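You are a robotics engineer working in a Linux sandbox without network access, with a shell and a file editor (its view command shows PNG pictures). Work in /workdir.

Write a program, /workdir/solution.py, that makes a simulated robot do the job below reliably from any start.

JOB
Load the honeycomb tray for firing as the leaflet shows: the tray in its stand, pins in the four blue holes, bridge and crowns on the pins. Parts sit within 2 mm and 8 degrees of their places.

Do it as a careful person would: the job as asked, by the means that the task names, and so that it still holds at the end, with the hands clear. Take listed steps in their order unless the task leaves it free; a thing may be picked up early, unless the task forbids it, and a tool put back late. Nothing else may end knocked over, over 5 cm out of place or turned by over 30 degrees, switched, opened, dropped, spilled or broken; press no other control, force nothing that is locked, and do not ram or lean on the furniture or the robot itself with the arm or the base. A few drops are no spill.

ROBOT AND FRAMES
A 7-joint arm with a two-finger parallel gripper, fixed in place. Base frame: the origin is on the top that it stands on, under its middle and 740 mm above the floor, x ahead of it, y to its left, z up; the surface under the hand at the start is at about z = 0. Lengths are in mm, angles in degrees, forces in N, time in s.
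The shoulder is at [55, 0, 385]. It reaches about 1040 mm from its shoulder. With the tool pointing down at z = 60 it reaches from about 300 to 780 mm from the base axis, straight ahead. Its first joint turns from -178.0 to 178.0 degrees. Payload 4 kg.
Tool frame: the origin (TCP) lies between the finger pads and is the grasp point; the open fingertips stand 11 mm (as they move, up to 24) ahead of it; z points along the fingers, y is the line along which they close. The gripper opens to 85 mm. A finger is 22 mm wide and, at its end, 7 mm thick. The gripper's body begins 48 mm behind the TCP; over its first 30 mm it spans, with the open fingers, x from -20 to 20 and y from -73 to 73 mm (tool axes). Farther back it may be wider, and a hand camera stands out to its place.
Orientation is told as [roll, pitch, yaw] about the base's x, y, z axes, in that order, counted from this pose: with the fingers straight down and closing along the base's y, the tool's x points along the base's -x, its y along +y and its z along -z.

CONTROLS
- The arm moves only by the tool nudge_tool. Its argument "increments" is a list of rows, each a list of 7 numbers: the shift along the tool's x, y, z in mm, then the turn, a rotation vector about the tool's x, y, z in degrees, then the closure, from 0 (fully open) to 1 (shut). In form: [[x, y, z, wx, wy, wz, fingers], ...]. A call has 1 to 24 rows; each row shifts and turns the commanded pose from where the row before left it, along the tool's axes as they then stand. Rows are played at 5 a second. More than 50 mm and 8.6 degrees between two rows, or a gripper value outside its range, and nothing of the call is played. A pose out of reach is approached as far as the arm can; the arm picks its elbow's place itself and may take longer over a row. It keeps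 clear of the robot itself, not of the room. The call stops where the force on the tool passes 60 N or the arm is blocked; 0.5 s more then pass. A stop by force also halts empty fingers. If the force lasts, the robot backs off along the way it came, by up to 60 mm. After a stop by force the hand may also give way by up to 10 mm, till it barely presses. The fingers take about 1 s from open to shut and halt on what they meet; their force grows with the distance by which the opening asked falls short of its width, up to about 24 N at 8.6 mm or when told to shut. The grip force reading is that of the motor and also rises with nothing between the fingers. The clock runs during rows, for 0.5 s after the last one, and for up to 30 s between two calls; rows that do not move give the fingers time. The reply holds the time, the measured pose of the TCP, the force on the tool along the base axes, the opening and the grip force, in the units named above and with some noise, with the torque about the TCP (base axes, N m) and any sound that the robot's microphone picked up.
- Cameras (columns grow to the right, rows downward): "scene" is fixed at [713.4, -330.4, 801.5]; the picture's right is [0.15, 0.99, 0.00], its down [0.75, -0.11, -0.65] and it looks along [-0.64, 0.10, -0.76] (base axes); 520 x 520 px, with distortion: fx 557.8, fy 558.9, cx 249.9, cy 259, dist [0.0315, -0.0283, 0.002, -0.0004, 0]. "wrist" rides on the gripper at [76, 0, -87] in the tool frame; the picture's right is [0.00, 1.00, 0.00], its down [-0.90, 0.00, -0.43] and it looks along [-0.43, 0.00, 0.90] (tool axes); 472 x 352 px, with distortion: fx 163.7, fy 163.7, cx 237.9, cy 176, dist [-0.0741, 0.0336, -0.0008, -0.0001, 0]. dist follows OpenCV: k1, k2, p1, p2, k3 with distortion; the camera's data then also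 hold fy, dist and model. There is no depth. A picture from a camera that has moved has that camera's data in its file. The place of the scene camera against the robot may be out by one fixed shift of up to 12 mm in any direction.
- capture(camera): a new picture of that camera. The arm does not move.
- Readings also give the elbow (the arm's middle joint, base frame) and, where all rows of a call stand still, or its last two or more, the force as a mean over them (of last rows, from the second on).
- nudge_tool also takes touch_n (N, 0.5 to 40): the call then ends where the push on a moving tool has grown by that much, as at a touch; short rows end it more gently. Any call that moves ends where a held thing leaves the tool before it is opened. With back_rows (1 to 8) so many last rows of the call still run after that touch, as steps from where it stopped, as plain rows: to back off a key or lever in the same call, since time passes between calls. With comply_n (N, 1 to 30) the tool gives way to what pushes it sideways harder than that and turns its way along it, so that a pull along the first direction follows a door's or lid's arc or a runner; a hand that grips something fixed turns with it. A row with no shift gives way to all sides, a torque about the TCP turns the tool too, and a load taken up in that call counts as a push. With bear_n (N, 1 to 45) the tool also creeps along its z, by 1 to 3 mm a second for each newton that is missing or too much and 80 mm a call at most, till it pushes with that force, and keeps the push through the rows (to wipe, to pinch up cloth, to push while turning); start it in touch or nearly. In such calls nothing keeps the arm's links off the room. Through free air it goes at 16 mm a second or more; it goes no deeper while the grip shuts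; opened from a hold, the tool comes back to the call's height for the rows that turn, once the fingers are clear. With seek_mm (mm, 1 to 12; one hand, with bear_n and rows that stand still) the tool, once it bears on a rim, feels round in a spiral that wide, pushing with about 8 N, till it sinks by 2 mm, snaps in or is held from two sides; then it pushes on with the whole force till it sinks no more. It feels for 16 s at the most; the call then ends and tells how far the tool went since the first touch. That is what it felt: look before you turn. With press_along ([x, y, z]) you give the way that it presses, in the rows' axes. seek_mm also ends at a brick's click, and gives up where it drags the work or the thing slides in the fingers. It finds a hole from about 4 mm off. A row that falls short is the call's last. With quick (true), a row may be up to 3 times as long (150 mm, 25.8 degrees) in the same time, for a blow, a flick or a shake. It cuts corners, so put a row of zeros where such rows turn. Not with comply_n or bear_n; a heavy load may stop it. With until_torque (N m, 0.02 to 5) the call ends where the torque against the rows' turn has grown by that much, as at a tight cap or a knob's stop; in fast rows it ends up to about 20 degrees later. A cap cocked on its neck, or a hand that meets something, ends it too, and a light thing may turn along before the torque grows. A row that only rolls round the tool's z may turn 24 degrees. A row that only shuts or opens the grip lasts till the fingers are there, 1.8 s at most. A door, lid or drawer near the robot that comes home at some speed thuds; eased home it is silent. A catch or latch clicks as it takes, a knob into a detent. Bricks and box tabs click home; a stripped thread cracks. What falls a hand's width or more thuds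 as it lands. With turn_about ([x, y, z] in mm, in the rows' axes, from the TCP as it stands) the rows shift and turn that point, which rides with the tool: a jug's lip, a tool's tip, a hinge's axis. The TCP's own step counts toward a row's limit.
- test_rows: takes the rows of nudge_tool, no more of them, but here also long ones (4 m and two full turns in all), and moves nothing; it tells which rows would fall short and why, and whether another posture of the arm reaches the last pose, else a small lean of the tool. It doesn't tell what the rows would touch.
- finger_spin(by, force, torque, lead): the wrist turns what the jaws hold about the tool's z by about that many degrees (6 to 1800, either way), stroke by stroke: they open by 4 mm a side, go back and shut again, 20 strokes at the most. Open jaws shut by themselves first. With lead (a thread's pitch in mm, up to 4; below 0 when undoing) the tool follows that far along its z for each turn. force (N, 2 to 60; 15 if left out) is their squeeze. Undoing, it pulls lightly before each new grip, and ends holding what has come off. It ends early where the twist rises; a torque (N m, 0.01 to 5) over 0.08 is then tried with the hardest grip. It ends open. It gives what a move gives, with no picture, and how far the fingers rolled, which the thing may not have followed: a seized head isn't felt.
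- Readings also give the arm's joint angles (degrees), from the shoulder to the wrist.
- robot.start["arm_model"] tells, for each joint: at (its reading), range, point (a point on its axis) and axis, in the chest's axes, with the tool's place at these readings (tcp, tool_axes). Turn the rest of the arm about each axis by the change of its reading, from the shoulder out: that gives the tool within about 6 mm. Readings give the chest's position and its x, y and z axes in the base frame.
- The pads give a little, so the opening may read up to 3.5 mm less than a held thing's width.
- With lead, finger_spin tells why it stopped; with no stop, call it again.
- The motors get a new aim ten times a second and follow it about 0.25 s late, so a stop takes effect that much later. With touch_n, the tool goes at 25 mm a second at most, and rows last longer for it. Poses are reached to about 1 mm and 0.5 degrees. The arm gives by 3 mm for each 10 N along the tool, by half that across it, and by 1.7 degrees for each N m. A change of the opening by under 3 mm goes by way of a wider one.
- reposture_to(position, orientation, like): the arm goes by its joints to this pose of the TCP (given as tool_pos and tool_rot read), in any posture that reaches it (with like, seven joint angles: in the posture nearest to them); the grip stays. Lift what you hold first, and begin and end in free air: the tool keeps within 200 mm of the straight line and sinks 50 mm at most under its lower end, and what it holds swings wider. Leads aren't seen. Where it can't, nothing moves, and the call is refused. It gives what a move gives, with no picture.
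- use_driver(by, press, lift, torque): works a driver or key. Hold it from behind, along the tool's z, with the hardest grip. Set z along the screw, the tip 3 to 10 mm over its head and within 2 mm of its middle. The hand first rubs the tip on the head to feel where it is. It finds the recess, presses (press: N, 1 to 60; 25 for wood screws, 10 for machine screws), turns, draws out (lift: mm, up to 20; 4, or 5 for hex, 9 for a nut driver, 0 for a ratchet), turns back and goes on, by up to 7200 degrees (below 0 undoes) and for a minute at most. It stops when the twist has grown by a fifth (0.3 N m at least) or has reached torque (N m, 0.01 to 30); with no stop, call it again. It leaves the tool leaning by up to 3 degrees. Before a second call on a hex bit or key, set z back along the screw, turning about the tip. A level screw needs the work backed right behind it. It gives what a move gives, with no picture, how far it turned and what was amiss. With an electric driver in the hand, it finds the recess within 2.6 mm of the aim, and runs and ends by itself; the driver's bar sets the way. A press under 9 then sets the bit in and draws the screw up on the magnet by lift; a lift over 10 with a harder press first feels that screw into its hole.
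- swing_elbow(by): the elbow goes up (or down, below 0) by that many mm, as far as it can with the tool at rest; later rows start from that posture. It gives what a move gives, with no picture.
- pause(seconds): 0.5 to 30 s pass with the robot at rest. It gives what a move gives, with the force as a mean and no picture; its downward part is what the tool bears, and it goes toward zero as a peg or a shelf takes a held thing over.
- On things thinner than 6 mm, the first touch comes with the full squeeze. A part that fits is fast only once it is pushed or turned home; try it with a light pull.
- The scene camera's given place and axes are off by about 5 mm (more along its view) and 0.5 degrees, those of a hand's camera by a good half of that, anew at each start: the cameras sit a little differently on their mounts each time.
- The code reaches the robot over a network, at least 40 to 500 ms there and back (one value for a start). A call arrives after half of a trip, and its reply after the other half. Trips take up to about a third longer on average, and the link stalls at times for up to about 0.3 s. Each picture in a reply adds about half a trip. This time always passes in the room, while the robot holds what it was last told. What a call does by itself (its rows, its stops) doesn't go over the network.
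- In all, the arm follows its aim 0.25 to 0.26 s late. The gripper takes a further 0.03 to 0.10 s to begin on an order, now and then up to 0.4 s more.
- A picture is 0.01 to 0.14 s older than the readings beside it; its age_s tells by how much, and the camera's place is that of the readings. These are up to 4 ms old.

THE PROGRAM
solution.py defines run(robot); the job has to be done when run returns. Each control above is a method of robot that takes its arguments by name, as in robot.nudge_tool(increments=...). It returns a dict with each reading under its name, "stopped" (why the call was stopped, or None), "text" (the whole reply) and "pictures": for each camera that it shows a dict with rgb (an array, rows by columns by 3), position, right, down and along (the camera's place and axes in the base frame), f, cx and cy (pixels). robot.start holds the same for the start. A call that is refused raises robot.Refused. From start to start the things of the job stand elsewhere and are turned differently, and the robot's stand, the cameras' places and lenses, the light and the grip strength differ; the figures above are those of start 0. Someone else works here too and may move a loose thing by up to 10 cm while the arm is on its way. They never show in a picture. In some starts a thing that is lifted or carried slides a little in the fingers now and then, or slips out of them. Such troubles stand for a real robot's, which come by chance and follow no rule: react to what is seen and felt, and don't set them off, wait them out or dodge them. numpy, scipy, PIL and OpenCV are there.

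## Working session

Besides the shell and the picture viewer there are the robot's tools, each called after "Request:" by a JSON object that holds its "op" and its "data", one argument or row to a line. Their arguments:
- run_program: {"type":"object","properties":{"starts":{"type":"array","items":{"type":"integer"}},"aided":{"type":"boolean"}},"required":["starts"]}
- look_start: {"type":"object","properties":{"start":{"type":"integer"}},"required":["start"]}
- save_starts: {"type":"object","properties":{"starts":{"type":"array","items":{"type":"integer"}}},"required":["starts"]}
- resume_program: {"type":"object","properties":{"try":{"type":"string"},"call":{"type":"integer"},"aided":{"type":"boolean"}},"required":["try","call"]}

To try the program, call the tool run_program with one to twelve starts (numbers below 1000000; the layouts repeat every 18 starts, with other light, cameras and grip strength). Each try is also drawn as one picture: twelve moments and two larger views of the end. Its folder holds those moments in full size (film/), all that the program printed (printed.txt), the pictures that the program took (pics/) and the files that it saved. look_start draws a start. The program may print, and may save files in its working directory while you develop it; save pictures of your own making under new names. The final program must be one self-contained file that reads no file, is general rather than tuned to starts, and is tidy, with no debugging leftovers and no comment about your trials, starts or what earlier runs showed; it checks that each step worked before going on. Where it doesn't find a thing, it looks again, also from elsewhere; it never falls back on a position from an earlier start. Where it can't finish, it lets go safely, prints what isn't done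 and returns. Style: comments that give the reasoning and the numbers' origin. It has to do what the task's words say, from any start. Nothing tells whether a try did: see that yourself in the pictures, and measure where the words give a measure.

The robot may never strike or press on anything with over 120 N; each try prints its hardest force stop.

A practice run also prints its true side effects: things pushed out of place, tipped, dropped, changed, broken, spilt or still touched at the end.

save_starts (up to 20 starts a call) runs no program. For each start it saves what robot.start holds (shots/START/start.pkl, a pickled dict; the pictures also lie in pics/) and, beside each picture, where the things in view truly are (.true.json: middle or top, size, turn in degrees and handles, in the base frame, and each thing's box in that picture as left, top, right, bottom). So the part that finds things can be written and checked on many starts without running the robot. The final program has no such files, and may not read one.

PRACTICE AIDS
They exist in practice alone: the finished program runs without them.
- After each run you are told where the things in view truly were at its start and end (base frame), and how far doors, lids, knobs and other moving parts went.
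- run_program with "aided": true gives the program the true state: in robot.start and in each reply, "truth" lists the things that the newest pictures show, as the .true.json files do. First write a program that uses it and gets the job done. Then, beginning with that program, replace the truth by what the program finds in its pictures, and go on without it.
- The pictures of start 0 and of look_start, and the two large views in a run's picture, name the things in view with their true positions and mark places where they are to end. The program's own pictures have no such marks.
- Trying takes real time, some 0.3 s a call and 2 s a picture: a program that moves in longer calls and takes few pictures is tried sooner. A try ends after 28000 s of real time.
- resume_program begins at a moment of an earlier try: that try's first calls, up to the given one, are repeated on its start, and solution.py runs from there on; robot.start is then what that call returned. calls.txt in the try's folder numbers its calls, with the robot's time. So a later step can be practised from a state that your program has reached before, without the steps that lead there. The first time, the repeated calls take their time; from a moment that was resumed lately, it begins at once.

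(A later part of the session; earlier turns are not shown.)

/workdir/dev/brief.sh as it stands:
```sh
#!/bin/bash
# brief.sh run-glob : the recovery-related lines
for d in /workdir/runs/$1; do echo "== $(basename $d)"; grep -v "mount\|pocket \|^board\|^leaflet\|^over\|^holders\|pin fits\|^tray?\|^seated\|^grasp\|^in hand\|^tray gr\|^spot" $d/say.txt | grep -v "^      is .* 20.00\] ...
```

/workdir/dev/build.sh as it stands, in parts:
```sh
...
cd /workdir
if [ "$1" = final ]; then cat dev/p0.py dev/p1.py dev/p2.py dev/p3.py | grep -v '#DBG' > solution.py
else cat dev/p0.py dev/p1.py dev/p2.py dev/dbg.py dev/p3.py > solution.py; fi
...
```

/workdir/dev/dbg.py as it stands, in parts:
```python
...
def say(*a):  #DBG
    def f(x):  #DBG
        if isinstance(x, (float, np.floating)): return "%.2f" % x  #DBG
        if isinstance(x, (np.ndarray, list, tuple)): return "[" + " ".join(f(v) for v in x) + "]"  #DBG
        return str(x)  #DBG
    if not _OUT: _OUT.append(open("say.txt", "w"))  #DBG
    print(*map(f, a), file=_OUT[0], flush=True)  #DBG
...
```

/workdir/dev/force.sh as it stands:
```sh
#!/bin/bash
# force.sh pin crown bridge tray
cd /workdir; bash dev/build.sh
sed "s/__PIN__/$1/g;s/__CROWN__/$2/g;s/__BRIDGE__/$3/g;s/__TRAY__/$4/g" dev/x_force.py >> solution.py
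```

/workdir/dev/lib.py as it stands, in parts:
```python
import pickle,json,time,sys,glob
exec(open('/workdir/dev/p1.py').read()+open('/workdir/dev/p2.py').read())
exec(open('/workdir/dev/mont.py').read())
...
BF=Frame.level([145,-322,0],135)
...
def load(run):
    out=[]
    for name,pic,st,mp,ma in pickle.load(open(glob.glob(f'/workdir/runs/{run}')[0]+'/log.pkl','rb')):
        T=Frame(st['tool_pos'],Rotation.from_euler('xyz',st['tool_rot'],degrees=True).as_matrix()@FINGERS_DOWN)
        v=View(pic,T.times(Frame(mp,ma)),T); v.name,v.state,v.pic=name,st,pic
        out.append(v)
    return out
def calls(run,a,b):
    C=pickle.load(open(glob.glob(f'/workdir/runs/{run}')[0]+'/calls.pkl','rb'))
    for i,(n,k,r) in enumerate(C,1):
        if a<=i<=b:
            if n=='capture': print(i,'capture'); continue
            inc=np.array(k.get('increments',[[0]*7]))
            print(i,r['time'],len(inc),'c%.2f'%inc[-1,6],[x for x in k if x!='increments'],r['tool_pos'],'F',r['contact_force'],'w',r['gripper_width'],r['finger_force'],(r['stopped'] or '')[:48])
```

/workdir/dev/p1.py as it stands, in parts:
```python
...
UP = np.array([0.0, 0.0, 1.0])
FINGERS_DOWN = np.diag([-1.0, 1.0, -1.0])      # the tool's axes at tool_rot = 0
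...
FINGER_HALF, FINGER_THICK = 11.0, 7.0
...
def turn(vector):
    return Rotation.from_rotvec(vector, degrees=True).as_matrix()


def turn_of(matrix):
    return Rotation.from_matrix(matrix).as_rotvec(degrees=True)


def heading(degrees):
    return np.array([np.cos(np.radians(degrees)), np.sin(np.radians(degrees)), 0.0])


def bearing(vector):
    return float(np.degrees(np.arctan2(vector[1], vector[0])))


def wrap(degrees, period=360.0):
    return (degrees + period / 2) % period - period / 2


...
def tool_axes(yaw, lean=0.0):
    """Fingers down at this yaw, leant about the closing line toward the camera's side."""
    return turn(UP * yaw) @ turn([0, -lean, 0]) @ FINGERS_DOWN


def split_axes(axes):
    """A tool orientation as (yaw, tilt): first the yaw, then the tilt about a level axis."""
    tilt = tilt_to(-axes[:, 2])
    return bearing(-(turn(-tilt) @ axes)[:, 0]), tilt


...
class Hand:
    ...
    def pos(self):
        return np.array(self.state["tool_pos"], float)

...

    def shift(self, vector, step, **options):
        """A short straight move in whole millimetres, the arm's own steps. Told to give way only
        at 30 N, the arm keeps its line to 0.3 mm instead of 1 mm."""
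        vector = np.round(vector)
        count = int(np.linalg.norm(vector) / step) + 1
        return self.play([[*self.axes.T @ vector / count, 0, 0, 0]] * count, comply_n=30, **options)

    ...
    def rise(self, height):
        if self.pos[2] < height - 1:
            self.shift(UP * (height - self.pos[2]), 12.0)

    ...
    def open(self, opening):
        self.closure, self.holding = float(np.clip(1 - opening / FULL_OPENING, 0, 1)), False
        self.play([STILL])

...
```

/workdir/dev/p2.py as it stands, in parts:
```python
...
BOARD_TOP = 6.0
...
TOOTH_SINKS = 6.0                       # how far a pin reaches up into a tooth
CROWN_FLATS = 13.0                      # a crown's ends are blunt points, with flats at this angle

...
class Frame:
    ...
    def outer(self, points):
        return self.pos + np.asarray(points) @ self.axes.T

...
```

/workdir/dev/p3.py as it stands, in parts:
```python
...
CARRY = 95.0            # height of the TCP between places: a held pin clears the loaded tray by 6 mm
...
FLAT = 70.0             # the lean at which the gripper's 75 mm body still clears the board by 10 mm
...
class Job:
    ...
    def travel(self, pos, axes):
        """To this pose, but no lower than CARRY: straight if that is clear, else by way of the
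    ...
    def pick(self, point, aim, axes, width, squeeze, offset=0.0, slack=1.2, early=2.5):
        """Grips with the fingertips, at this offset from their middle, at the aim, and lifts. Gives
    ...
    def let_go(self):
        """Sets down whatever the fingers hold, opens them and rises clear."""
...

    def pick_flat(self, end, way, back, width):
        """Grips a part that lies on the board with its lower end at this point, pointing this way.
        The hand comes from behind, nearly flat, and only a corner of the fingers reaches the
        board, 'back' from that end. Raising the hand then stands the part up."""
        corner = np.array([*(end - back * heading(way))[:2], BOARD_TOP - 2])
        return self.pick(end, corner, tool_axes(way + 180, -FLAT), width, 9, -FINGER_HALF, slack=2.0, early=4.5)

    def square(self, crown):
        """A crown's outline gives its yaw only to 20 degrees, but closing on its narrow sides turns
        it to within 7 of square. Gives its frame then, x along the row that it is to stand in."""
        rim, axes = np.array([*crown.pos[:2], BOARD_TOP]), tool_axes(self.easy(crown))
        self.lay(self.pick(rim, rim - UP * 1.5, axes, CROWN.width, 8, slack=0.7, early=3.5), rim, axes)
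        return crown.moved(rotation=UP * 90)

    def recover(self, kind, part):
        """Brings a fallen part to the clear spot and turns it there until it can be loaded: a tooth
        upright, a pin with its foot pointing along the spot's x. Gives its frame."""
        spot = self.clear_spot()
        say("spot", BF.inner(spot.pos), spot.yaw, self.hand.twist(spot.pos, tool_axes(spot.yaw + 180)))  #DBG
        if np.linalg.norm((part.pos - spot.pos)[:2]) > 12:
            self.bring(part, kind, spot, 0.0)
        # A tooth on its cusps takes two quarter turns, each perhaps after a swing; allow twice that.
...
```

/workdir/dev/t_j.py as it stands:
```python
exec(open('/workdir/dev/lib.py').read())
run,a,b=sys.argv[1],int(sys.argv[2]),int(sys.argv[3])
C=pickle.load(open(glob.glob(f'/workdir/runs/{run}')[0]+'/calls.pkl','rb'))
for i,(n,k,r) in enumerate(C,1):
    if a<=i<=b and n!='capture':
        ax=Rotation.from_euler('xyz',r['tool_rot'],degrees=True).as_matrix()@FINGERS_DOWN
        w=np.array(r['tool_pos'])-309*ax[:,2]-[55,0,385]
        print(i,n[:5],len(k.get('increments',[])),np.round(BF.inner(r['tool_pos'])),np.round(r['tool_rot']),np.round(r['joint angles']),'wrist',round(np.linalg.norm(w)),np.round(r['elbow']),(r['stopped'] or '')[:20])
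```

```bash
cd /workdir; python3 dev/t_j.py 022_start49 140 250 | awk 'NR==1{print} {k=$0; sub(/.*\] \[/,"",k)} {print}' | grep -n "" | sed -n '1,200p' | cut -d: -f2- | awk '$3>4 || /swing/' | cut -c1-130; cat > dev/t_cr.py <<'EOF'
exec(open('/workdir/dev/lib.py').read())
for run in sorted(glob.glob('/workdir/runs/'+sys.argv[1])):
    C=pickle.load(open(run+'/calls.pkl','rb')); seq=[]; last=None; lf=[]
    for i,(n,k,r) in enumerate(C,1):
        if n=='capture': continue
        for t in r.get('truth') or []:
            if 'crown' in t['name'] and np.linalg.norm((np.array(t['centre'])-r['tool_pos'])[:2])<8 and r['tool_pos'][2]-t['centre'][2]<20:
                s=(round(t['centre'][2]/10),round(t['yaw']-r['tool_rot'][2]))
                if s!=last: seq.append('%d:z%d/%d/t%d/w%.1f'%(i,round(t['centre'][2]),s[1],t['tilt'],r['gripper_width']))
                last=s
            if 'leaflet' in t['name'] and (not lf or np.abs(np.subtract(lf[-1][1],t['centre'])).max()>1): lf.append((i,t['centre']))
    print(run[-11:],*seq,lf[1:])
EOF
python3 dev/t_cr.py '02[12]*'
```

```text
143 nudge 20 [-166.  -14.   94.] [   0.    0. -143.] [-83.  52. -30.  99.  39.  39.  68.] wrist 481 [  94. -331.  645.] 
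144 nudge 9 [-166.  -15.   55.] [   0.    0. -143.] [-81.  56. -27. 100.  42.  34.  66.] wrist 481 [ 111. -345.  621.] 
146 nudge 14 [-165.  -14.   30.] [   0.    0. -143.] [-80.  59. -25. 100.  43.  31.  64.] wrist 480 [ 116. -355.  606.] stopped in
150 nudge 5 [-165.  -14.   95.] [   1.    0. -143.] [-83.  52. -30. 100.  39.  38.  68.] wrist 478 [  94. -328.  646.] 
151 nudge 7 [-166.  -14.   96.] [   0.   -0. -105.] [-87.  55. -38.  99.  48.  44.  99.] wrist 481 [  70. -342.  629.] 
152 nudge 11 [-167.  -14.   42.] [   0.   -0. -105.] [-84.  60. -34.  99.  52.  38.  96.] wrist 482 [  90. -361.  598.] 
153 nudge 16 [-166.  -14.   31.] [   0.   -0. -105.] [-84.  61. -32.  99.  53.  36.  95.] wrist 483 [  90. -366.  591.] stopped in
156 nudge 6 [-166.  -14.   95.] [   0.   -0. -106.] [-87.  55. -38.  99.  47.  43.  99.] wrist 481 [  70. -340.  628.] 
157 nudge 24 [-133.  -77.   96.] [ 0. -0. 82.] [-53.  44.   6. 110. -10.  27. -32.] wrist 436 [ 229. -239.  689.] 
163 nudge 11 [-157.  -30.   94.] [ 1. 70. 75.] [ 22.  99.  58. 123. -47.  -3. -68.] wrist 377 [449. 143. 317.] 
164 swing 0 [-157.  -29.   94.] [ 1. 70. 75.] [-20.  74.   5. 121. -78. -68. -16.] wrist 377 [ 437. -145.  501.] 
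165 nudge 10 [-157.  -29.   48.] [ 1. 70. 75.] [-20.  81.   5. 117. -78. -68. -19.] wrist 401 [ 450. -145.  452.] 
166 nudge 13 [-157.  -29.   24.] [ 1. 70. 75.] [-19.  84.   6. 114. -78. -67. -20.] wrist 416 [ 451. -144.  428.] 
169 nudge 6 [-157.  -29.   95.] [ 0. 70. 75.] [-19.  74.   7. 121. -78. -66. -17.] wrist 377 [ 440. -134.  505.] 
170 nudge 15 [-25.  15.  94.] [ -0. -20. 135.] [ -94.   57.  -40.  104. -135.  -60.  164.] wrist 459 [  28. -350.  619.] 
172 nudge 9 [-26.  14.  68.] [ -1. -20. 135.] [ -93.   60.  -38.  103. -133.  -57.  163.] wrist 461 [  34. -363.  600.] 
175 nudge 8 [-26.  14.  62.] [  0. -20. 135.] [ -92.   60.  -37.  104. -132.  -57.  161.] wrist 460 [  47. -364.  598.] stopped in
179 nudge 5 [ 74.  14. 112.] [  0.  -0. 149.] [-113.   42.  -38.  137. -108.  -26.  162.] wrist 284 [ -53. -252.  702.] 
181 nudge 7 [-78.  31. 101.] [ -0.   0. 135.] [-101.   52.  -42.  112. -125.  -40.  159.] wrist 419 [ -13. -320.  649.] 
182 swing 0 [-78.  31. 101.] [ -0.   0. 135.] [ -94.   47.  -29.  112. -138.  -32.  170.] wrist 419 [  34. -304.  676.] 
186 nudge 6 [-148.   35.   67.] [ -0.   0. 135.] [ -92.   58.  -37.   99. -130.  -41.  163.] wrist 483 [  39. -356.  610.] 
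188 nudge 14 [-149.   35.   40.] [  0.   0. 135.] [ -91.   61.  -34.   99. -127.  -38.  161.] wrist 483 [  49. -365.  591.] 
192 nudge 10 [ 15. -14.  96.] [  0.   0. 135.] [ -95.   42.  -28.  132. -116.  -21.  145.] wrist 314 [  27. -282.  697.] 
197 nudge 11 [ 33. -67. 110.] [ 0.  0. 74.] [ -77.   36.  -13.  139. -131.  -10.   92.] wrist 278 [ 112. -238.  726.] 
199 nudge 10 [-77.  32. 101.] [ -0.  -0. 134.] [-102.   52.  -42.  112. -125.  -40.  158.] wrist 419 [ -11. -321.  648.] 
200 swing 0 [-77.  32. 101.] [ -0.  -0. 135.] [ -93.   47.  -29.  112. -139.  -32.  171.] wrist 419 [  39. -303.  674.] 
203 nudge 7 [ 73.  14. 110.] [  0.   0. 149.] [-111.   41.  -35.  137. -108.  -23.  162.] wrist 283 [ -41. -252.  707.] 
206 nudge 5 [-32.  -5. 112.] [ -0.  -0. 135.] [-100.   45.  -39.  122. -124.  -33.  153.] wrist 363 [   3. -290.  682.] 
209 nudge 11 [ 52.  36. 109.] [ -0.   0. 173.] [-132.   83.  -89.  131.  -95.  -84.  176.] wrist 315 [-228. -299.  442.] 
212 nudge 5 [ 72.  15. 111.] [  0.   0. 150.] [-132.   81.  -88.  136.  -95.  -83.  146.] wrist 284 [-227. -299.  454.] 
213 swing 0 [ 71.  15. 111.] [  0.   0. 150.] [-103.   37.  -24.  137. -118.  -16.  173.] wrist 284 [  -4. -244.  719.] 
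215 nudge 12 [ 33. -66. 110.] [-0.  0. 74.] [ -74.   35.   -9.  139. -139.   -8.  100.] wrist 277 [ 125. -231.  728.] 
217 nudge 10 [-76.  31. 100.] [ -0.  -0. 134.] [ -99.   50.  -38.  112. -128.  -37.  161.] wrist 419 [   3. -315.  655.] 
220 nudge 6 [ 72.  16. 111.] [  0.   0. 150.] [-112.   41.  -36.  137. -108.  -24.  162.] wrist 284 [ -50. -249.  703.] 
223 nudge 5 [-31.  -3. 111.] [ -0.  -0. 134.] [-100.   46.  -40.  122. -123.  -33.  152.] wrist 363 [  -1. -294.  682.] 
226 nudge 12 [ 59.  37. 110.] [  0.  -0. 177.] [-128.  106. -112.  132.  -92. -117.  175.] wrist 308 [-200. -312.  271.] 
229 nudge 5 [ 72.  16. 111.] [ -0.  -0. 150.] [-131.   94. -100.  136.  -94. -100.  145.] wrist 288 [-225. -310.  360.] 
230 swing 0 [ 71.  16. 111.] [ -0.   0. 150.] [-105.   38.  -26.  136. -119.  -17.  174.] wrist 287 [ -11. -247.  720.] 
232 nudge 12 [ 34. -66. 111.] [ 0.  0. 75.] [ -74.   35.  -10.  139. -137.   -9.   98.] wrist 278 [ 118. -234.  728.] 
234 nudge 9 [-75.  31. 101.] [  0.   0. 134.] [ -99.   50.  -38.  112. -128.  -37.  161.] wrist 415 [   2. -311.  659.] 
237 nudge 6 [ 70.  15. 112.] [ -0.   0. 150.] [-113.   42.  -39.  136. -109.  -26.  163.] wrist 287 [ -54. -250.  700.] 
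240 nudge 5 [-31.  -2. 111.] [  0.   0. 134.] [-100.   46.  -40.  123. -122.  -33.  150.] wrist 361 [  -2. -293.  678.] 
241 swing 0 [-31.  -2. 111.] [  0.   0. 134.] [ -89.   40.  -23.  123. -141.  -24.  168.] wrist 361 [  61. -274.  707.] 
244 nudge 12 [ 52.  36. 109.] [  0.   0. 174.] [-133.   86.  -91.  131.  -94.  -88.  175.] wrist 313 [-232. -300.  424.] 
247 nudge 5 [ 72.  14. 112.] [  0.   0. 150.] [-132.   83.  -90.  136.  -95.  -85.  146.] wrist 284 [-230. -300.  441.] 
248 swing 0 [ 72.  14. 112.] [  0.   0. 150.] [-106.   38.  -29.  137. -114.  -19.  168.] wrist 284 [ -19. -247.  715.] 
250 nudge 12 [ 35. -66. 112.] [ 0. -0. 74.] [ -76.   35.  -11.  139. -138.  -10.   99.] wrist 278 [ 112. -232.  730.] 
021_start47 273:z19/13/t0/w17.8 274:z19/12/t0/w9.4 275:z30/12/t0/w9.4 276:z78/12/t0/w9.4 278:z60/12/t0/w9.4 279:z51/12/t0/w9.4 290:z19/13/t0/w17.5 291:z19/12/t0/w9.4 292:z31/12/t0/w9.4 293:z77/12/t0/w9.4 295:z77/13/t0/w9.4 296:z60/13/t0/w9.4 297:z60/12/t1/w9.4 300:z51/12/t1/w9.4 [(101, [-94.0, -456.0, 133.0]), (102, [-95.0, -458.0, 133.0])]
021_start48 []
022_start48 438:z19/13/t0/w17.3 439:z19/12/t1/w9.8 440:z30/12/t1/w9.8 441:z79/12/t1/w9.8 442:z78/13/t1/w9.8 444:z59/13/t1/w9.8 445:z51/13/t1/w9.8 446:z51/12/t0/w16.4 457:z19/13/t0/w17.4 459:z31/13/t0/w9.6 460:z78/13/t0/w9.6 461:z78/10/t4/w9.2 463:z61/10/t5/w9.2 468:z51/10/t5/w9.2 []
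022_start49 [(226, [-92.0, -463.0, 133.0])]
022_start50 167:z19/13/t0/w17.0 168:z19/12/t1/w9.6 169:z30/12/t1/w9.6 170:z80/12/t0/w9.6 171:z80/13/t0/w9.6 172:z59/13/t0/w9.6 173:z59/12/t1/w9.6 174:z59/13/t1/w9.6 175:z51/12/t1/w9.6 187:z19/13/t0/w17.9 188:z19/12/t0/w9.7 189:z31/12/t0/w9.7 190:z78/12/t0/w9.7 193:z59/12/t1/w9.7 198:z51/12/t1/w9.7 199:z51/9/t0/w16.5 []
022_start51 515:z19/13/t0/w17.6 516:z19/6/t1/w9.1 517:z31/6/t1/w9.1 518:z77/6/t1/w9.1 521:z60/6/t1/w9.1 524:z51/6/t0/w9.1 536:z19/12/t0/w17.6 537:z19/11/t1/w9.4 538:z30/11/t1/w9.4 539:z78/11/t1/w9.4 541:z60/11/t0/w9.4 542:z60/12/t1/w9.4 543:z60/11/t1/w9.4 544:z51/11/t1/w9.4 []
```

```bash
cd /workdir; python3 - <<'EOF'
p=open('dev/p2.py').read()
p=p.replace("CROWN_FLATS = 13.0 ","CROWN_FLATS = 10.0 ")
open('dev/p2.py','w').write(p)
p=open('dev/p1.py').read()
p=p.replace('''    def shift(self, vector''','''    def reposture(self, pos, axes, like):
        """Goes by the joints, to the posture nearest to these joint angles."""
        angles = Rotation.from_matrix(axes @ FINGERS_DOWN.T).as_euler("xyz", degrees=True)
        self.state = self.robot.reposture_to(position=pos.tolist(), orientation=angles.tolist(), like=like)
        say("   reposture", self.state["joint angles"], self.state["elbow"], self.pos - pos)  #DBG

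    def shift(self, vector''')
open('dev/p1.py','w').write(p)
p=open('dev/p3.py').read()
old=p[p.index('    def pick_flat('):p.index('    def square(')]
new='''    def pick_flat(self, end, way, back, width):
        """Grips a part that lies on the board with its lower end at this point, pointing this way.
        The hand comes from behind, nearly flat, and only a corner of the fingers reaches the
        board, 'back' from that end. Raising the hand then stands the part up. The wrist passes
        through its straight position on the way, and could come out flipped unless it goes by the joints."""
        hand = self.hand
        corner = np.array([*(end - back * heading(way))[:2], BOARD_TOP - 2])
        above = corner + UP * (CARRY + 30)
        self.travel(above, tool_axes(way + 180))
        upright = hand.state["joint angles"]
        hand.reposture(above, tool_axes(way + 180, -FLAT), upright)
        try:
            return self.pick(end, corner, tool_axes(way + 180, -FLAT), width, 9, -FINGER_HALF, slack=2.0, early=4.5)
        except Retry:
            self.let_go()
            raise
        finally:
            hand.rise(above[2])
            hand.reposture(above, tool_axes(way + 180), upright)

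'''
p=p.replace(old,new)
open('dev/p3.py','w').write(p)
EOF
bash dev/force.sh 0.5 0.5 0.6 0; dev/brief.sh 022_start51 150 | grep -v "^inspect\|^pin\|^gripped\|^down\|laid\|floor at" | head -70
```

```text
1425 solution.py
== 022_start51
tray down [-0.00 0.31 1.45] [-0.20 -0.30 -0.10]
FORCED DROP pin 2 4
      is [-44.55 26.16 16.00] -54.00 40
RETRY dropped [126.90 -325.70 94.40] [10.18 15.41 94.40]
   new 0 10.27 [-45.89 26.78 10.00] 127.93
bring [-45.89 26.78 6.00] 0 -8 0 0.52 swing 0.00
on spot [-1.30 -5.11 2.40] -48.10 -48.10 [[-138.00 90]]
bring [-132.28 -35.95 6.00] 180 0 0 4 swing -56.40
on spot [0.64 -0.08 2.40] -104.26 -104.26 [[166.00 90]]
   elbow [25.80 96.50 54.30 126.40 -68.60 -5.10 -48.00] [439.40 173.60 333.90]
  ! 140  out of reach, approached as far as the arm can: row 1
   elbow [-6.60 75.40 14.10 125.50 -81.20 -56.90 -23.20] [464.10 -50.60 489.00]
   elbow [-43.30 53.60 40.40 109.00 -29.30 48.40 54.30] [304.70 -243.30 630.10]
  ! 149  out of reach, approached as far as the arm can: row 1
   elbow [-58.40 47.90 16.60 108.50 -5.00 42.80 30.90] [217.60 -267.80 667.70]
FORCED DROP pin 1 4
      is [-67.88 -7.07 8.00] -6.00 90
      is [8.49 14.14 40.00] -114.00 0
RETRY dropped [158.40 -359.70 94.80] [-36.13 17.18 94.80]
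   new -105 36.77 [-68.45 -6.42 10.00] 83.01
bring [-68.45 -6.42 6.00] 0 0 0 4 swing 0.00
on spot [0.92 -1.97 2.40] -97.16 82.84 [[-7.00 90]]
bring [-136.12 -35.63 6.00] 0 0 0 4 swing 172.66
on spot [0.31 0.35 2.40] -104.37 -104.37 [[166.00 90]]
   elbow [19.40 89.10 45.10 126.10 -83.40 -18.30 -30.60] [460.50 132.10 389.10]
  ! 229  out of reach, approached as far as the arm can: row 1
   elbow [-10.60 74.90 9.10 125.20 -80.90 -62.40 -22.20] [457.50 -83.10 497.10]
   elbow [-38.90 57.40 47.80 106.00 -36.20 54.20 59.20] [334.80 -229.60 609.20]
  ! 237  out of reach, approached as far as the arm can: row 1
   elbow [-58.90 48.60 14.80 105.10 -3.90 45.50 28.60] [221.30 -273.00 664.50]
FORCED DROP pin 3 6
      is [-68.59 13.44 8.00] -146.00 90
      is [-9.19 14.85 40.00] 142.00 0
      is [9.19 14.85 40.00] -114.00 0
RETRY dropped [159.00 -325.90 95.90] [-12.66 -7.14 95.90]
   new -105 35.80 [-68.44 13.52 10.00] 124.56
bring [-68.44 13.52 6.00] 0 0 0 3.92 swing 0.00
on spot [-0.82 0.15 2.40] -55.23 -55.23 [[-145.00 90]]
bring [-137.06 -38.20 6.00] 180 0 0 4 swing -49.27
on spot [-1.42 -0.16 2.40] -104.72 -104.72 [[165.00 90]]
   elbow [18.00 87.50 42.70 126.20 -83.90 -21.80 -29.70] [461.30 120.80 397.80]
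  ! 322  out of reach, approached as far as the arm can: row 1
   elbow [-12.40 74.70 6.60 125.30 -80.70 -65.30 -21.90] [456.90 -93.60 493.80]
   elbow [-37.20 54.20 44.60 112.40 -34.50 49.20 56.80] [327.80 -215.10 630.90]
  ! 329  out of reach, approached as far as the arm can: row 1
   elbow [-56.00 46.70 15.20 111.60 -4.90 41.30 27.50] [227.30 -254.60 672.40]
FORCED DROP pin 6 6
      is [14.85 -14.85 40.00] -74.00 0
      is [-9.19 14.85 40.00] 142.00 0
      is [9.19 14.85 40.00] -114.00 0
      is [-49.50 -2.83 8.00] -23.00 90
RETRY dropped [167.00 -321.30 95.80] [-15.06 -16.05 95.80]
   new 0 17.60 [-51.72 0.91 10.00] 63.18
   new -105 16.02 [-51.23 -1.57 10.00] 68.10
   new -210 8.18 [-277.55 174.23 4.00] -143.71
bring [-51.72 0.91 6.00] 90 -8 0 -0.27 swing 0.00
sweep [-55.94 25.89 7.00] -89.50 -89.50 2.83
RETRY the fingers had no room round a fallen pin [177.30 -369.80 31.60] [-56.64 10.96 31.60]
   new 0 8.42 [35.84 -229.88 4.00] 121.96
   new 0 17.15 [-51.80 -9.12 10.00] 79.01
   new -105 24.31 [-50.71 -11.24 10.00] 82.32
bring [-50.71 -11.24 6.00] 270 8 0 -2.06 swing 0.00
sweep [-54.92 12.21 7.00] -89.50 -89.50 3.39
RETRY the fingers had no room round a fallen pin [187.50 -359.40 34.90] [-56.50 -3.61 34.90]
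   new 0 20.69 [-51.76 -11.76 10.00] 82.71
   new -105 29.12 [-51.45 -12.62 10.00] 82.63
bring [-51.45 -12.62 6.00] 90 -8 0 -0.74 swing 0.00
on spot [-0.94 -0.35 2.40] -97.02 82.98 [[173.00 90]]
bring [-136.57 -38.05 6.00] 0 0 0 4 swing 172.52
```

Request:
{"op": "run_program", "data": {
  "starts": [49,52,53,54],
  "aided": true
}}

```text
start 49: the program ran to its end; ended at 318 s after 175 calls; force stops 0; side effects: none; picture: runs/023_start49/film.png
truly, at the start (base frame, mm): honeycomb tray middle [314.0, -361.0, 11.0], turned -176.0 degrees; firing pin middle [226.0, -452.0, 20.0], turned -45.0 degrees; firing pin middle [204.0, -430.0, 20.0], turned -45.0 degrees; firing pin middle [181.0, -407.0, 20.0], turned -45.0 degrees; firing pin middle [249.0, -475.0, 20.0], turned -45.0 degrees; unglazed crown middle [57.0, -283.0, 19.0], turned 135.0 degrees; unglazed crown middle [29.0, -254.0, 19.0], turned 135.0 degrees; porcelain bridge middle [85.0, -226.0, 19.0], turned 135.0 degrees; leaflet middle [-86.0, -459.0, 133.0], turned 128.0 degrees; steel tray stand middle [145.0, -322.0, 16.0], turned 135.0 degrees; firing board middle [145.0, -322.0, 10.0], turned 135.0 degrees
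truly, at the end (base frame, mm): honeycomb tray middle [145.0, -322.0, 29.0], turned 135.0 degrees; firing pin middle [273.0, -429.0, 8.0], turned 164.0 degrees; firing pin middle [249.0, -475.0, 20.0], turned -45.0 degrees; unglazed crown middle [57.0, -283.0, 19.0], turned 135.0 degrees; unglazed crown middle [29.0, -254.0, 19.0], turned 135.0 degrees; steel tray stand middle [145.0, -322.0, 16.0], turned 135.0 degrees; firing board middle [145.0, -322.0, 10.0], turned 135.0 degrees; folded teal shirt middle [470.0, -652.0, 29.0], turned 136.0 degrees; folded teal shirt middle [467.0, -659.0, 9.0], turned 134.0 degrees; leaflet middle [-86.0, -459.0, 133.0], turned 128.0 degrees
retry: dropped
Stopped: it found no way there; nothing moved. Not in place: pin, pin, pin, bridge, crown, crown.

start 52: the program ran to its end; ended at 502 s after 297 calls; force stops 0; side effects: none; picture: runs/023_start52/film.png
truly, at the start (base frame, mm): honeycomb tray middle [314.0, -420.0, 13.0], turned -74.0 degrees; firing pin middle [226.0, -452.0, 20.0], turned -45.0 degrees; firing pin middle [204.0, -430.0, 20.0], turned -45.0 degrees; firing pin middle [181.0, -407.0, 20.0], turned -45.0 degrees; firing pin middle [249.0, -475.0, 20.0], turned -45.0 degrees; unglazed crown middle [57.0, -283.0, 19.0], turned 135.0 degrees; unglazed crown middle [29.0, -254.0, 19.0], turned 135.0 degrees; porcelain bridge middle [85.0, -226.0, 19.0], turned 135.0 degrees; leaflet middle [-50.0, -523.0, 133.0], turned 141.0 degrees; steel tray stand middle [145.0, -322.0, 16.0], turned 135.0 degrees; firing board middle [145.0, -322.0, 10.0], turned 135.0 degrees
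truly, at the end (base frame, mm): honeycomb tray middle [145.0, -322.0, 29.0], turned 135.0 degrees; firing pin middle [146.0, -301.0, 40.0], turned -45.0 degrees; firing pin middle [141.0, -339.0, 40.0], turned -28.0 degrees; firing pin middle [166.0, -322.0, 40.0], turned -45.0 degrees; unglazed crown middle [146.0, -301.0, 51.0], turned 133.0 degrees; unglazed crown middle [167.0, -322.0, 51.0], turned 134.0 degrees; porcelain bridge middle [135.0, -333.0, 51.0], turned 137.0 degrees; steel tray stand middle [145.0, -322.0, 16.0], turned 135.0 degrees; firing board middle [145.0, -322.0, 10.0], turned 135.0 degrees; leaflet middle [-50.0, -523.0, 133.0], turned 141.0 degrees
retry: dropped
retry: dropped

start 53: the program ran to its end; ended at 352 s after 212 calls; force stops 0; side effects: none; picture: runs/023_start53/film.png
truly, at the start (base frame, mm): honeycomb tray middle [327.0, -456.0, 10.0], turned -51.0 degrees; firing pin middle [226.0, -452.0, 20.0], turned -45.0 degrees; firing pin middle [204.0, -430.0, 20.0], turned -45.0 degrees; firing pin middle [181.0, -407.0, 20.0], turned -45.0 degrees; firing pin middle [249.0, -475.0, 20.0], turned -45.0 degrees; unglazed crown middle [57.0, -283.0, 19.0], turned 135.0 degrees; unglazed crown middle [29.0, -254.0, 19.0], turned 135.0 degrees; porcelain bridge middle [85.0, -226.0, 19.0], turned 135.0 degrees; steel tray stand middle [145.0, -322.0, 16.0], turned 135.0 degrees; firing board middle [145.0, -322.0, 10.0], turned 135.0 degrees
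truly, at the end (base frame, mm): honeycomb tray middle [145.0, -321.0, 29.0], turned 135.0 degrees; firing pin middle [268.0, -392.0, 8.0], turned -14.0 degrees; firing pin middle [141.0, -338.0, 40.0], turned -45.0 degrees; firing pin middle [128.0, -325.0, 40.0], turned -45.0 degrees; firing pin middle [249.0, -475.0, 20.0], turned -45.0 degrees; unglazed crown middle [57.0, -283.0, 19.0], turned 135.0 degrees; unglazed crown middle [29.0, -254.0, 19.0], turned 135.0 degrees; porcelain bridge middle [85.0, -226.0, 19.0], turned 135.0 degrees; steel tray stand middle [145.0, -322.0, 16.0], turned 135.0 degrees; firing board middle [145.0, -322.0, 10.0], turned 135.0 degrees; leaflet middle [-49.0, -489.0, 133.0], turned 127.0 degrees; folded teal shirt middle [470.0, -652.0, 29.0], turned 136.0 degrees; folded teal shirt middle [467.0, -659.0, 9.0], turned 134.0 degrees
retry: dropped
retry: dropped
Stopped: it found no way there; nothing moved. Not in place: pin, pin, bridge, crown, crown.

start 54: the program ran to its end; ended at 909 s after 513 calls; force stops 0; side effects: none; picture: runs/023_start54/film.png
truly, at the start (base frame, mm): honeycomb tray middle [226.0, -206.0, 7.0], turned -5.0 degrees; firing pin middle [226.0, -452.0, 20.0], turned -45.0 degrees; firing pin middle [204.0, -430.0, 20.0], turned -45.0 degrees; firing pin middle [181.0, -407.0, 20.0], turned -45.0 degrees; firing pin middle [249.0, -475.0, 20.0], turned -45.0 degrees; unglazed crown middle [57.0, -283.0, 19.0], turned 135.0 degrees; unglazed crown middle [29.0, -254.0, 19.0], turned 135.0 degrees; porcelain bridge middle [85.0, -226.0, 19.0], turned 135.0 degrees; leaflet middle [-29.0, -507.0, 133.0], turned 133.0 degrees; steel tray stand middle [145.0, -322.0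, 16.0], turned 135.0 degrees; firing board middle [145.0, -322.0, 10.0], turned 135.0 degrees
truly, at the end (base frame, mm): honeycomb tray middle [145.0, -322.0, 29.0], turned 135.0 degrees; unglazed crown middle [145.0, -300.0, 51.0], turned -60.0 degrees; unglazed crown middle [166.0, -322.0, 51.0], turned 132.0 degrees; porcelain bridge middle [134.0, -333.0, 51.0], turned 135.0 degrees; steel tray stand middle [145.0, -322.0, 16.0], turned 135.0 degrees; firing board middle [145.0, -322.0, 10.0], turned 135.0 degrees; leaflet middle [-29.0, -507.0, 133.0], turned 133.0 degrees
retry: dropped
retry: dropped
retry: dropped
retry: dropped
retry: dropped
```

```bash
cd /workdir; for s in 49 53; do tail -7 runs/023_start$s/say.txt | cut -c1-170; done; dev/brief.sh 023_start52 150 | grep -v "^inspect\|^pin\|laid\|floor at" | sed -n '/FORCED/,$p' | head -40;  dev/brief.sh 023_start54 150 | grep -v "^inspect\|^pin\|laid\|floor at" | sed -n '/FORCED/,$p' | grep -v "^gripped [45]\|^down.* [45]\.[0-9]*$" | head -90
```

```text
gripped 4.60 20.00 [-0.50 -0.28 25.10] [0.30 1.50 -0.50] [[-26.00 90]]
   laid [-1.33 0.01 -0.10] [0.60 0.40 1.70]
   pin fits [0.99 0.95]
on spot [-0.42 -1.60 2.40] -104.98 -104.98 [[165.00 90]]
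   reposture [1.40 76.00 36.80 125.60 -73.30 -35.60 -26.20] [471.20 2.10 483.20] [-0.20 -0.27 0.10]
   floor at [-164.39 -15.36 6.34] [0.10 0.00 1.40]
gripped 5.00 19.80 [-5.20 0.10 36.11] [-0.20 -0.60 -0.10] []
   pin fits [0.99 0.94]
on spot [0.17 1.94 2.40] -104.69 -104.69 [[-15.00 90]]
   reposture [19.10 87.00 52.00 128.80 -69.50 -14.20 -39.80] [458.20 128.40 400.90] [0.56 -0.08 0.00]
   elbow [25.20 95.30 52.70 126.30 -79.30 -7.40 -37.00] [438.80 170.10 339.30]
  ! 198  out of reach, approached as far as the arm can: row 1
   elbow [-9.60 74.90 10.10 125.30 -81.30 -61.50 -22.10] [459.50 -72.60 491.70]
gripped 5.20 41.10 [-4.78 1.23 34.28] [3.10 -0.30 3.50] []
FORCED DROP pin 0 3
      is [8.49 14.14 40.00] -45.00 0
RETRY dropped [155.40 -362.10 95.80] [-35.71 21.00 95.80]
gripped 4.80 41.20 [0.09 -0.01 33.80] [0.20 -0.20 -0.10] [[-45.00 0]]
down [-0.02 0.18 -7.84] [-0.30 -0.50 1.10] 4.80
gripped 4.80 40.90 [0.41 -0.12 32.40] [-0.40 -0.60 -0.40] [[-45.00 0]]
down [0.40 -0.01 -7.73] [0.50 0.30 1.30] 4.80
gripped 4.70 41.00 [-0.29 0.21 33.50] [-0.30 0.80 0.40] [[-45.00 0]]
down [0.38 -0.42 -7.74] [-0.90 0.20 0.80] 4.70
bridge [110.38 -25.20 18.50] [-0.18 -0.30 0.00] 0.06
gripped 10.00 29.00 [-0.88 -0.04 22.74] [-0.60 -0.20 0.90] [[137.00 1]]
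FORCED DROP bridge 2 4
      is [69.30 -12.73 11.00] 139.00 0
RETRY dropped [138.10 -335.70 94.80] [-4.81 14.57 94.80]
   new 105 95.62 [68.46 -12.99 10.00] 139.60
bring [68.46 -12.99 6.00] 0 0 0 4 swing 0.00
gripped 10.20 44.20 [-0.25 -0.20 25.10] [-0.70 0.20 0.10] [[141.00 4]]
   stance hollow -0.03 grooves 0.37
on spot [-0.97 -1.93 4.50] -38.48 231.52 [[141.00 0]]
bring [-163.63 -15.73 6.00] 180 0 0 4 swing 23.98
gripped 10.10 43.60 [0.49 -0.07 25.20] [1.50 -0.10 0.00] [[143.00 3]]
   stance hollow -0.02 grooves 1.33
on spot [-0.33 -1.27 4.50] 167.87 None [[167.00 0]]
gripped 9.90 29.10 [0.15 -0.08 25.20] [0.50 -0.10 0.30] [[169.00 3]]
down [0.53 -0.55 -0.84] [1.00 0.30 2.60] 9.90
down [0.63 -1.25 -1.04] [-0.60 0.80 1.90] 9.90
  ! 248  the tool went since the first touch: [-1.8, -0.8, -0.1]
seek [-1.10 -2.38 -1.34] [-0.60 1.00 4.40]
crown [90.42 35.03 18.50] [-0.61 0.30 0.00] -2.91
gripped 9.10 30.30 [1.27 0.62 21.80] [1.50 -0.50 -0.30] [[134.00 0]]
down [0.84 0.08 -6.22] [0.30 0.10 0.60] 9.10
crown [130.27 34.68 18.50] [0.09 0.19 0.00] 10.45
gripped 9.40 30.50 [-0.39 -0.14 21.03] [-0.40 0.20 -0.50] [[135.00 0]]
down [0.15 -0.59 -6.14] [-0.40 -0.40 2.00] 9.40
FORCED DROP pin 5 5
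      is [-9.19 14.85 40.00] -43.00 0
      is [9.90 15.56 40.00] -45.00 0
RETRY dropped [140.80 -338.50 94.20] [-8.70 14.64 94.20]
FORCED DROP pin 0 4
      is [-9.19 14.85 40.00] -43.00 0
      is [9.90 15.56 40.00] -45.00 0
      is [-85.56 34.65 20.00] -52.00 0
RETRY dropped [163.30 -353.30 95.10] [-35.07 9.19 95.10]
bridge [110.52 -25.18 18.50] [-0.16 -0.10 0.00] -0.20
gripped 9.90 29.10 [-0.58 -0.02 21.79] [-0.10 0.30 0.50] [[137.00 0]]
FORCED DROP bridge 0 4
      is [110.31 -25.46 19.00] 135.00 1
RETRY dropped [112.70 -281.10 93.70] [51.76 -6.08 93.70]
bridge [110.45 -25.48 18.50] [0.10 0.06 0.00] 0.71
bring [110.45 -25.48 12.50] 180 8 16 4 swing 0.00
gripped 9.90 44.00 [7.88 0.25 23.02] [-0.70 -1.00 0.20] [[136.00 0]]
   stance hollow 0.03 grooves 3.82
on spot [0.54 -0.68 4.50] -43.95 None [[136.00 0]]
gripped 9.90 25.10 [1.07 -0.28 25.00] [0.40 0.40 -0.90] [[137.00 2]]
down [1.01 -0.67 -0.93] [-0.30 0.50 1.40] 9.90
down [0.91 -1.27 -1.13] [-0.10 0.90 2.20] 9.90
  ! 216 stopped in row 3: it sank and bears again, or is held from two sides the tool went since the first touch: [-1.3, -0.7, -5.3]
seek [-0.16 -2.14 -6.33] [0.30 -0.40 0.80]
crown [90.25 34.77 18.50] [0.49 0.45 0.00] -1.05
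gripped 9.20 30.60 [-0.18 -0.18 21.70] [-0.70 -0.10 3.20] [[135.00 1]]
FORCED DROP crown 0 4
      is [114.55 46.67 10.00] 104.00 85
      is [130.11 33.94 19.00] 135.00 0
RETRY dropped [102.20 -292.50 94.10] [51.12 9.40 94.10]
   new 105 40.91 [114.90 46.68 10.00] 83.75
   new -210 46.24 [-237.66 219.50 4.00] 174.99
bring [114.90 46.68 6.00] 0 0 0 3.94 swing 0.00
gripped 9.40 44.20 [-0.06 -0.21 25.10] [0.30 0.40 -0.10] [[77.00 91]]
   stance hollow -0.10 grooves 0.22
on spot [-0.18 -2.17 4.00] -96.76 183.24 [[119.00 85]]
bring [-138.55 -18.26 6.00] 90 0 0 4 swing 71.76
gripped 10.30 43.80 [0.38 -0.36 24.00] [-0.50 2.20 3.00] [[-107.00 86]]
   stance hollow -0.17 grooves 0.16
on spot [-3.74 -0.89 4.00] -146.46 253.54 [[67.00 114]]
   reposture [17.20 88.30 53.60 128.20 -65.60 -12.90 -43.30] [463.20 116.70 391.00] [-0.09 -0.16 -0.10]
   elbow [24.40 97.50 55.20 125.50 -74.50 -3.80 -42.70] [442.90 164.80 323.70]
  ! 293  out of reach, approached as far as the arm can: row 1
   elbow [-10.50 75.30 12.00 124.50 -81.40 -59.40 -22.10] [460.90 -79.20 487.20]
gripped 9.60 43.50 [-7.16 1.04 25.67] [0.90 0.00 0.10] []
   reposture [-51.60 42.10 18.50 105.90 -21.20 35.40 -23.30] [232.90 -222.10 695.00] [0.21 0.04 -0.50]
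   stance hollow 0.03 grooves 4.32
on spot [2.96 -2.40 4.00] -37.97 None [[-121.00 0]]
gripped 7.80 44.00 [-0.19 -0.35 24.10] [-0.60 0.30 3.10] [[-120.00 5]]
gripped 9.80 29.80 [0.16 0.54 25.11] [0.00 0.10 -0.40] [[-128.00 1]]
down [0.02 -0.47 -6.53] [0.10 0.20 1.90] 9.80
crown [129.94 34.87 18.50] [0.86 -0.46 0.00] 5.08
gripped 9.40 30.10 [-0.07 0.16 21.31] [-0.50 0.20 -0.80] [[135.00 0]]
FORCED DROP crown 6 6
      is [14.85 -14.85 51.00] -45.00 0
      is [-7.78 -4.95 39.00] -162.00 87
RETRY dropped [167.10 -323.00 93.70] [-16.33 -14.92 93.70]
   new 0 23.41 [-7.06 -4.25 38.93] 133.34
   new -210 10.07 [-241.42 213.00 4.00] 172.48
bring [-7.06 -4.25 34.93] 60 -4 0 3.83 swing 0.00
gripped 11.30 44.10 [-3.77 0.20 25.37] [-0.10 0.70 -0.90] [[-161.00 87]]
   stance hollow -0.09 grooves 0.09
on spot [-2.30 -0.50 4.00] -153.01 131.99 [[75.00 85]]
bring [-138.93 -20.92 6.00] 0 0 0 4 swing 123.01
gripped 8.90 44.20 [-0.66 -0.62 24.00] [0.40 1.40 6.10] [[2.00 93]]
   elbow [-36.90 52.60 43.20 106.70 -52.70 43.20 -99.80] [323.40 -206.50 636.30]
  ! 407  out of reach, approached as far as the arm can: row 1
   elbow [-51.80 46.50 19.00 106.00 -26.70 31.90 -121.70] [246.60 -246.60 675.20]
   stance hollow -0.04 grooves 0.29
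on spot [1.00 2.95 4.00] 172.78 597.78 [[-68.00 85]]
bring [-143.57 -19.79 6.00] 0 0 0 4 swing 17.22
gripped 11.00 43.60 [-0.34 1.99 24.10] [1.30 3.10 3.80] [[-27.00 48]]
   stance hollow -0.13 grooves 0.13
on spot [2.14 3.88 4.00] -166.91 153.09 [[142.00 119]]
bring [-144.94 -19.27 6.00] 60 0 0 4 swing 101.91
   elbow [-91.80 56.60 -45.40 103.20 55.90 46.00 89.80] [39.60 -346.60 620.50]
  ! 437  out of reach, approached as far as the arm can: row 1
   elbow [-71.00 46.70 -10.60 104.10 15.40 30.80 123.30] [153.30 -291.30 676.40]
gripped 10.60 43.60 [0.13 -1.07 24.00] [1.70 0.20 3.30] [[143.00 112]]
   elbow [-32.60 55.80 50.50 106.70 -58.70 48.20 -70.50] [351.40 -193.40 616.30]
  ! 445  out of reach, approached as far as the arm can: row 1
   elbow [-50.00 46.90 21.30 106.00 -29.30 32.50 -94.70] [256.10 -239.50 668.80]
   stance hollow -0.16 grooves 0.13
on spot [0.57 0.55 4.00] -87.28 257.72 [[-109.00 119]]
   reposture [15.20 88.10 51.40 131.20 -49.60 -20.40 -58.10] [466.40 103.50 394.50] [-0.40 0.58 -0.30]
   elbow [19.50 93.50 49.00 129.00 -55.30 -17.40 -59.60] [456.40 133.30 355.00]
  ! 459  out of reach, approached as far as the arm can: row 1
   elbow [-20.00 75.30 2.50 127.90 -72.80 -72.80 -24.80] [443.40 -143.20 492.90]
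gripped 9.20 44.30 [-6.76 -0.44 27.96] [0.00 -0.30 0.30] []
   reposture [-61.30 41.60 4.40 104.60 -5.20 34.00 -33.20] [190.10 -249.50 702.50] [0.10 -0.12 -0.10]
```

```bash
cd /workdir; cat > dev/t_arm.py <<'EOF'
exec(open('/workdir/dev/lib.py').read())
S=pickle.load(open(sorted(glob.glob('/workdir/shots/*/start.pkl'))[0],'rb')); M=S['arm_model']
P=np.array(M['point'])+[0,0,385]; A=np.array(M['axis']); A/=np.linalg.norm(A,axis=1)[:,None]; Q0=np.array(M['at'])
def fk(q):
    R=np.eye(3); t=np.zeros(3); J=[]
    for p,a,d in zip(P,A,q-Q0):
        J.append((R@p+t,R@a)); r=turn(a*d); t=t+R@(p-r@p); R=R@r
    tcp=R@(np.array(M['tcp'])+[0,0,385])+t
    return tcp,R@np.array(M['tool_axes']).T,np.array([[*np.cross(a,tcp-p)*np.pi/180,*a] for p,a in J]).T,J[3][0]
def ik(q,pos,axes,n=6):
    for _ in range(n):
        p,R,J,_=fk(q); e=np.r_[pos-p,turn_of(axes@R.T)]
        q=q+np.linalg.pinv(J)@e
    return q
def follow(q,poses):
    pos,axes,_,_=fk(q)
    for goal,ga in poses:
        (yaw,tilt),(yaw2,t2)=split_axes(axes),split_axes(ga); e=lambda p:bearing(p-[60,0,0])+180
        sw=wrap(yaw2-e(goal))-wrap(yaw-e(pos))+wrap(e(goal)-e(pos))
        for s in np.linspace(0,1,25)[1:]:
            q=ik(q,pos+s*(goal-pos),turn(tilt+s*(t2-tilt))@tool_axes(yaw+s*sw),2)
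        pos,axes=goal,ga
    return q
if __name__=='__main__':
    B=lambda *p:BF.outer(p)
    q=np.array([-48.,43,12,115,-20,24,-14]); print('021_47 entry (log -6 81 20 134 -58 -64 -41)',follow(q,[(B(-150,-51,94),tool_axes(90,-70))]).round())
    q=np.array([-19.,74,7,121,-78,-66,-17]); print('022_49 exit (log -94 57 -40 104 -135 -60 164)',follow(q,[(B(-25,15,94),tool_axes(135,20))]).round())
    q=np.array([-53.,44,6,110,-10,27,-32]); print('022_49 entry (log 22 99 58 123 -47 -3 -68)',follow(q,[(B(-157,-29,94),tool_axes(75,-70))]).round())
    q=np.array([-70.,37,2,123,-3,19,31]); print('yaw', follow(q,[(B(-165,-14,95),tool_axes(-143))]).round())
EOF
python3 dev/t_arm.py
```

```text
021_47 entry (log -6 81 20 134 -58 -64 -41) [ -7.  81.  19. 133. -58. -65. -41.]
022_49 exit (log -94 57 -40 104 -135 -60 164) [ -88.   53.  -30.  104. -142.  -54.  170.]
022_49 entry (log 22 99 58 123 -47 -3 -68) [ 21.  98.  58. 123. -46.  -5. -68.]
yaw [-75.  49. -18. 100.  24.  35.  80.]
```

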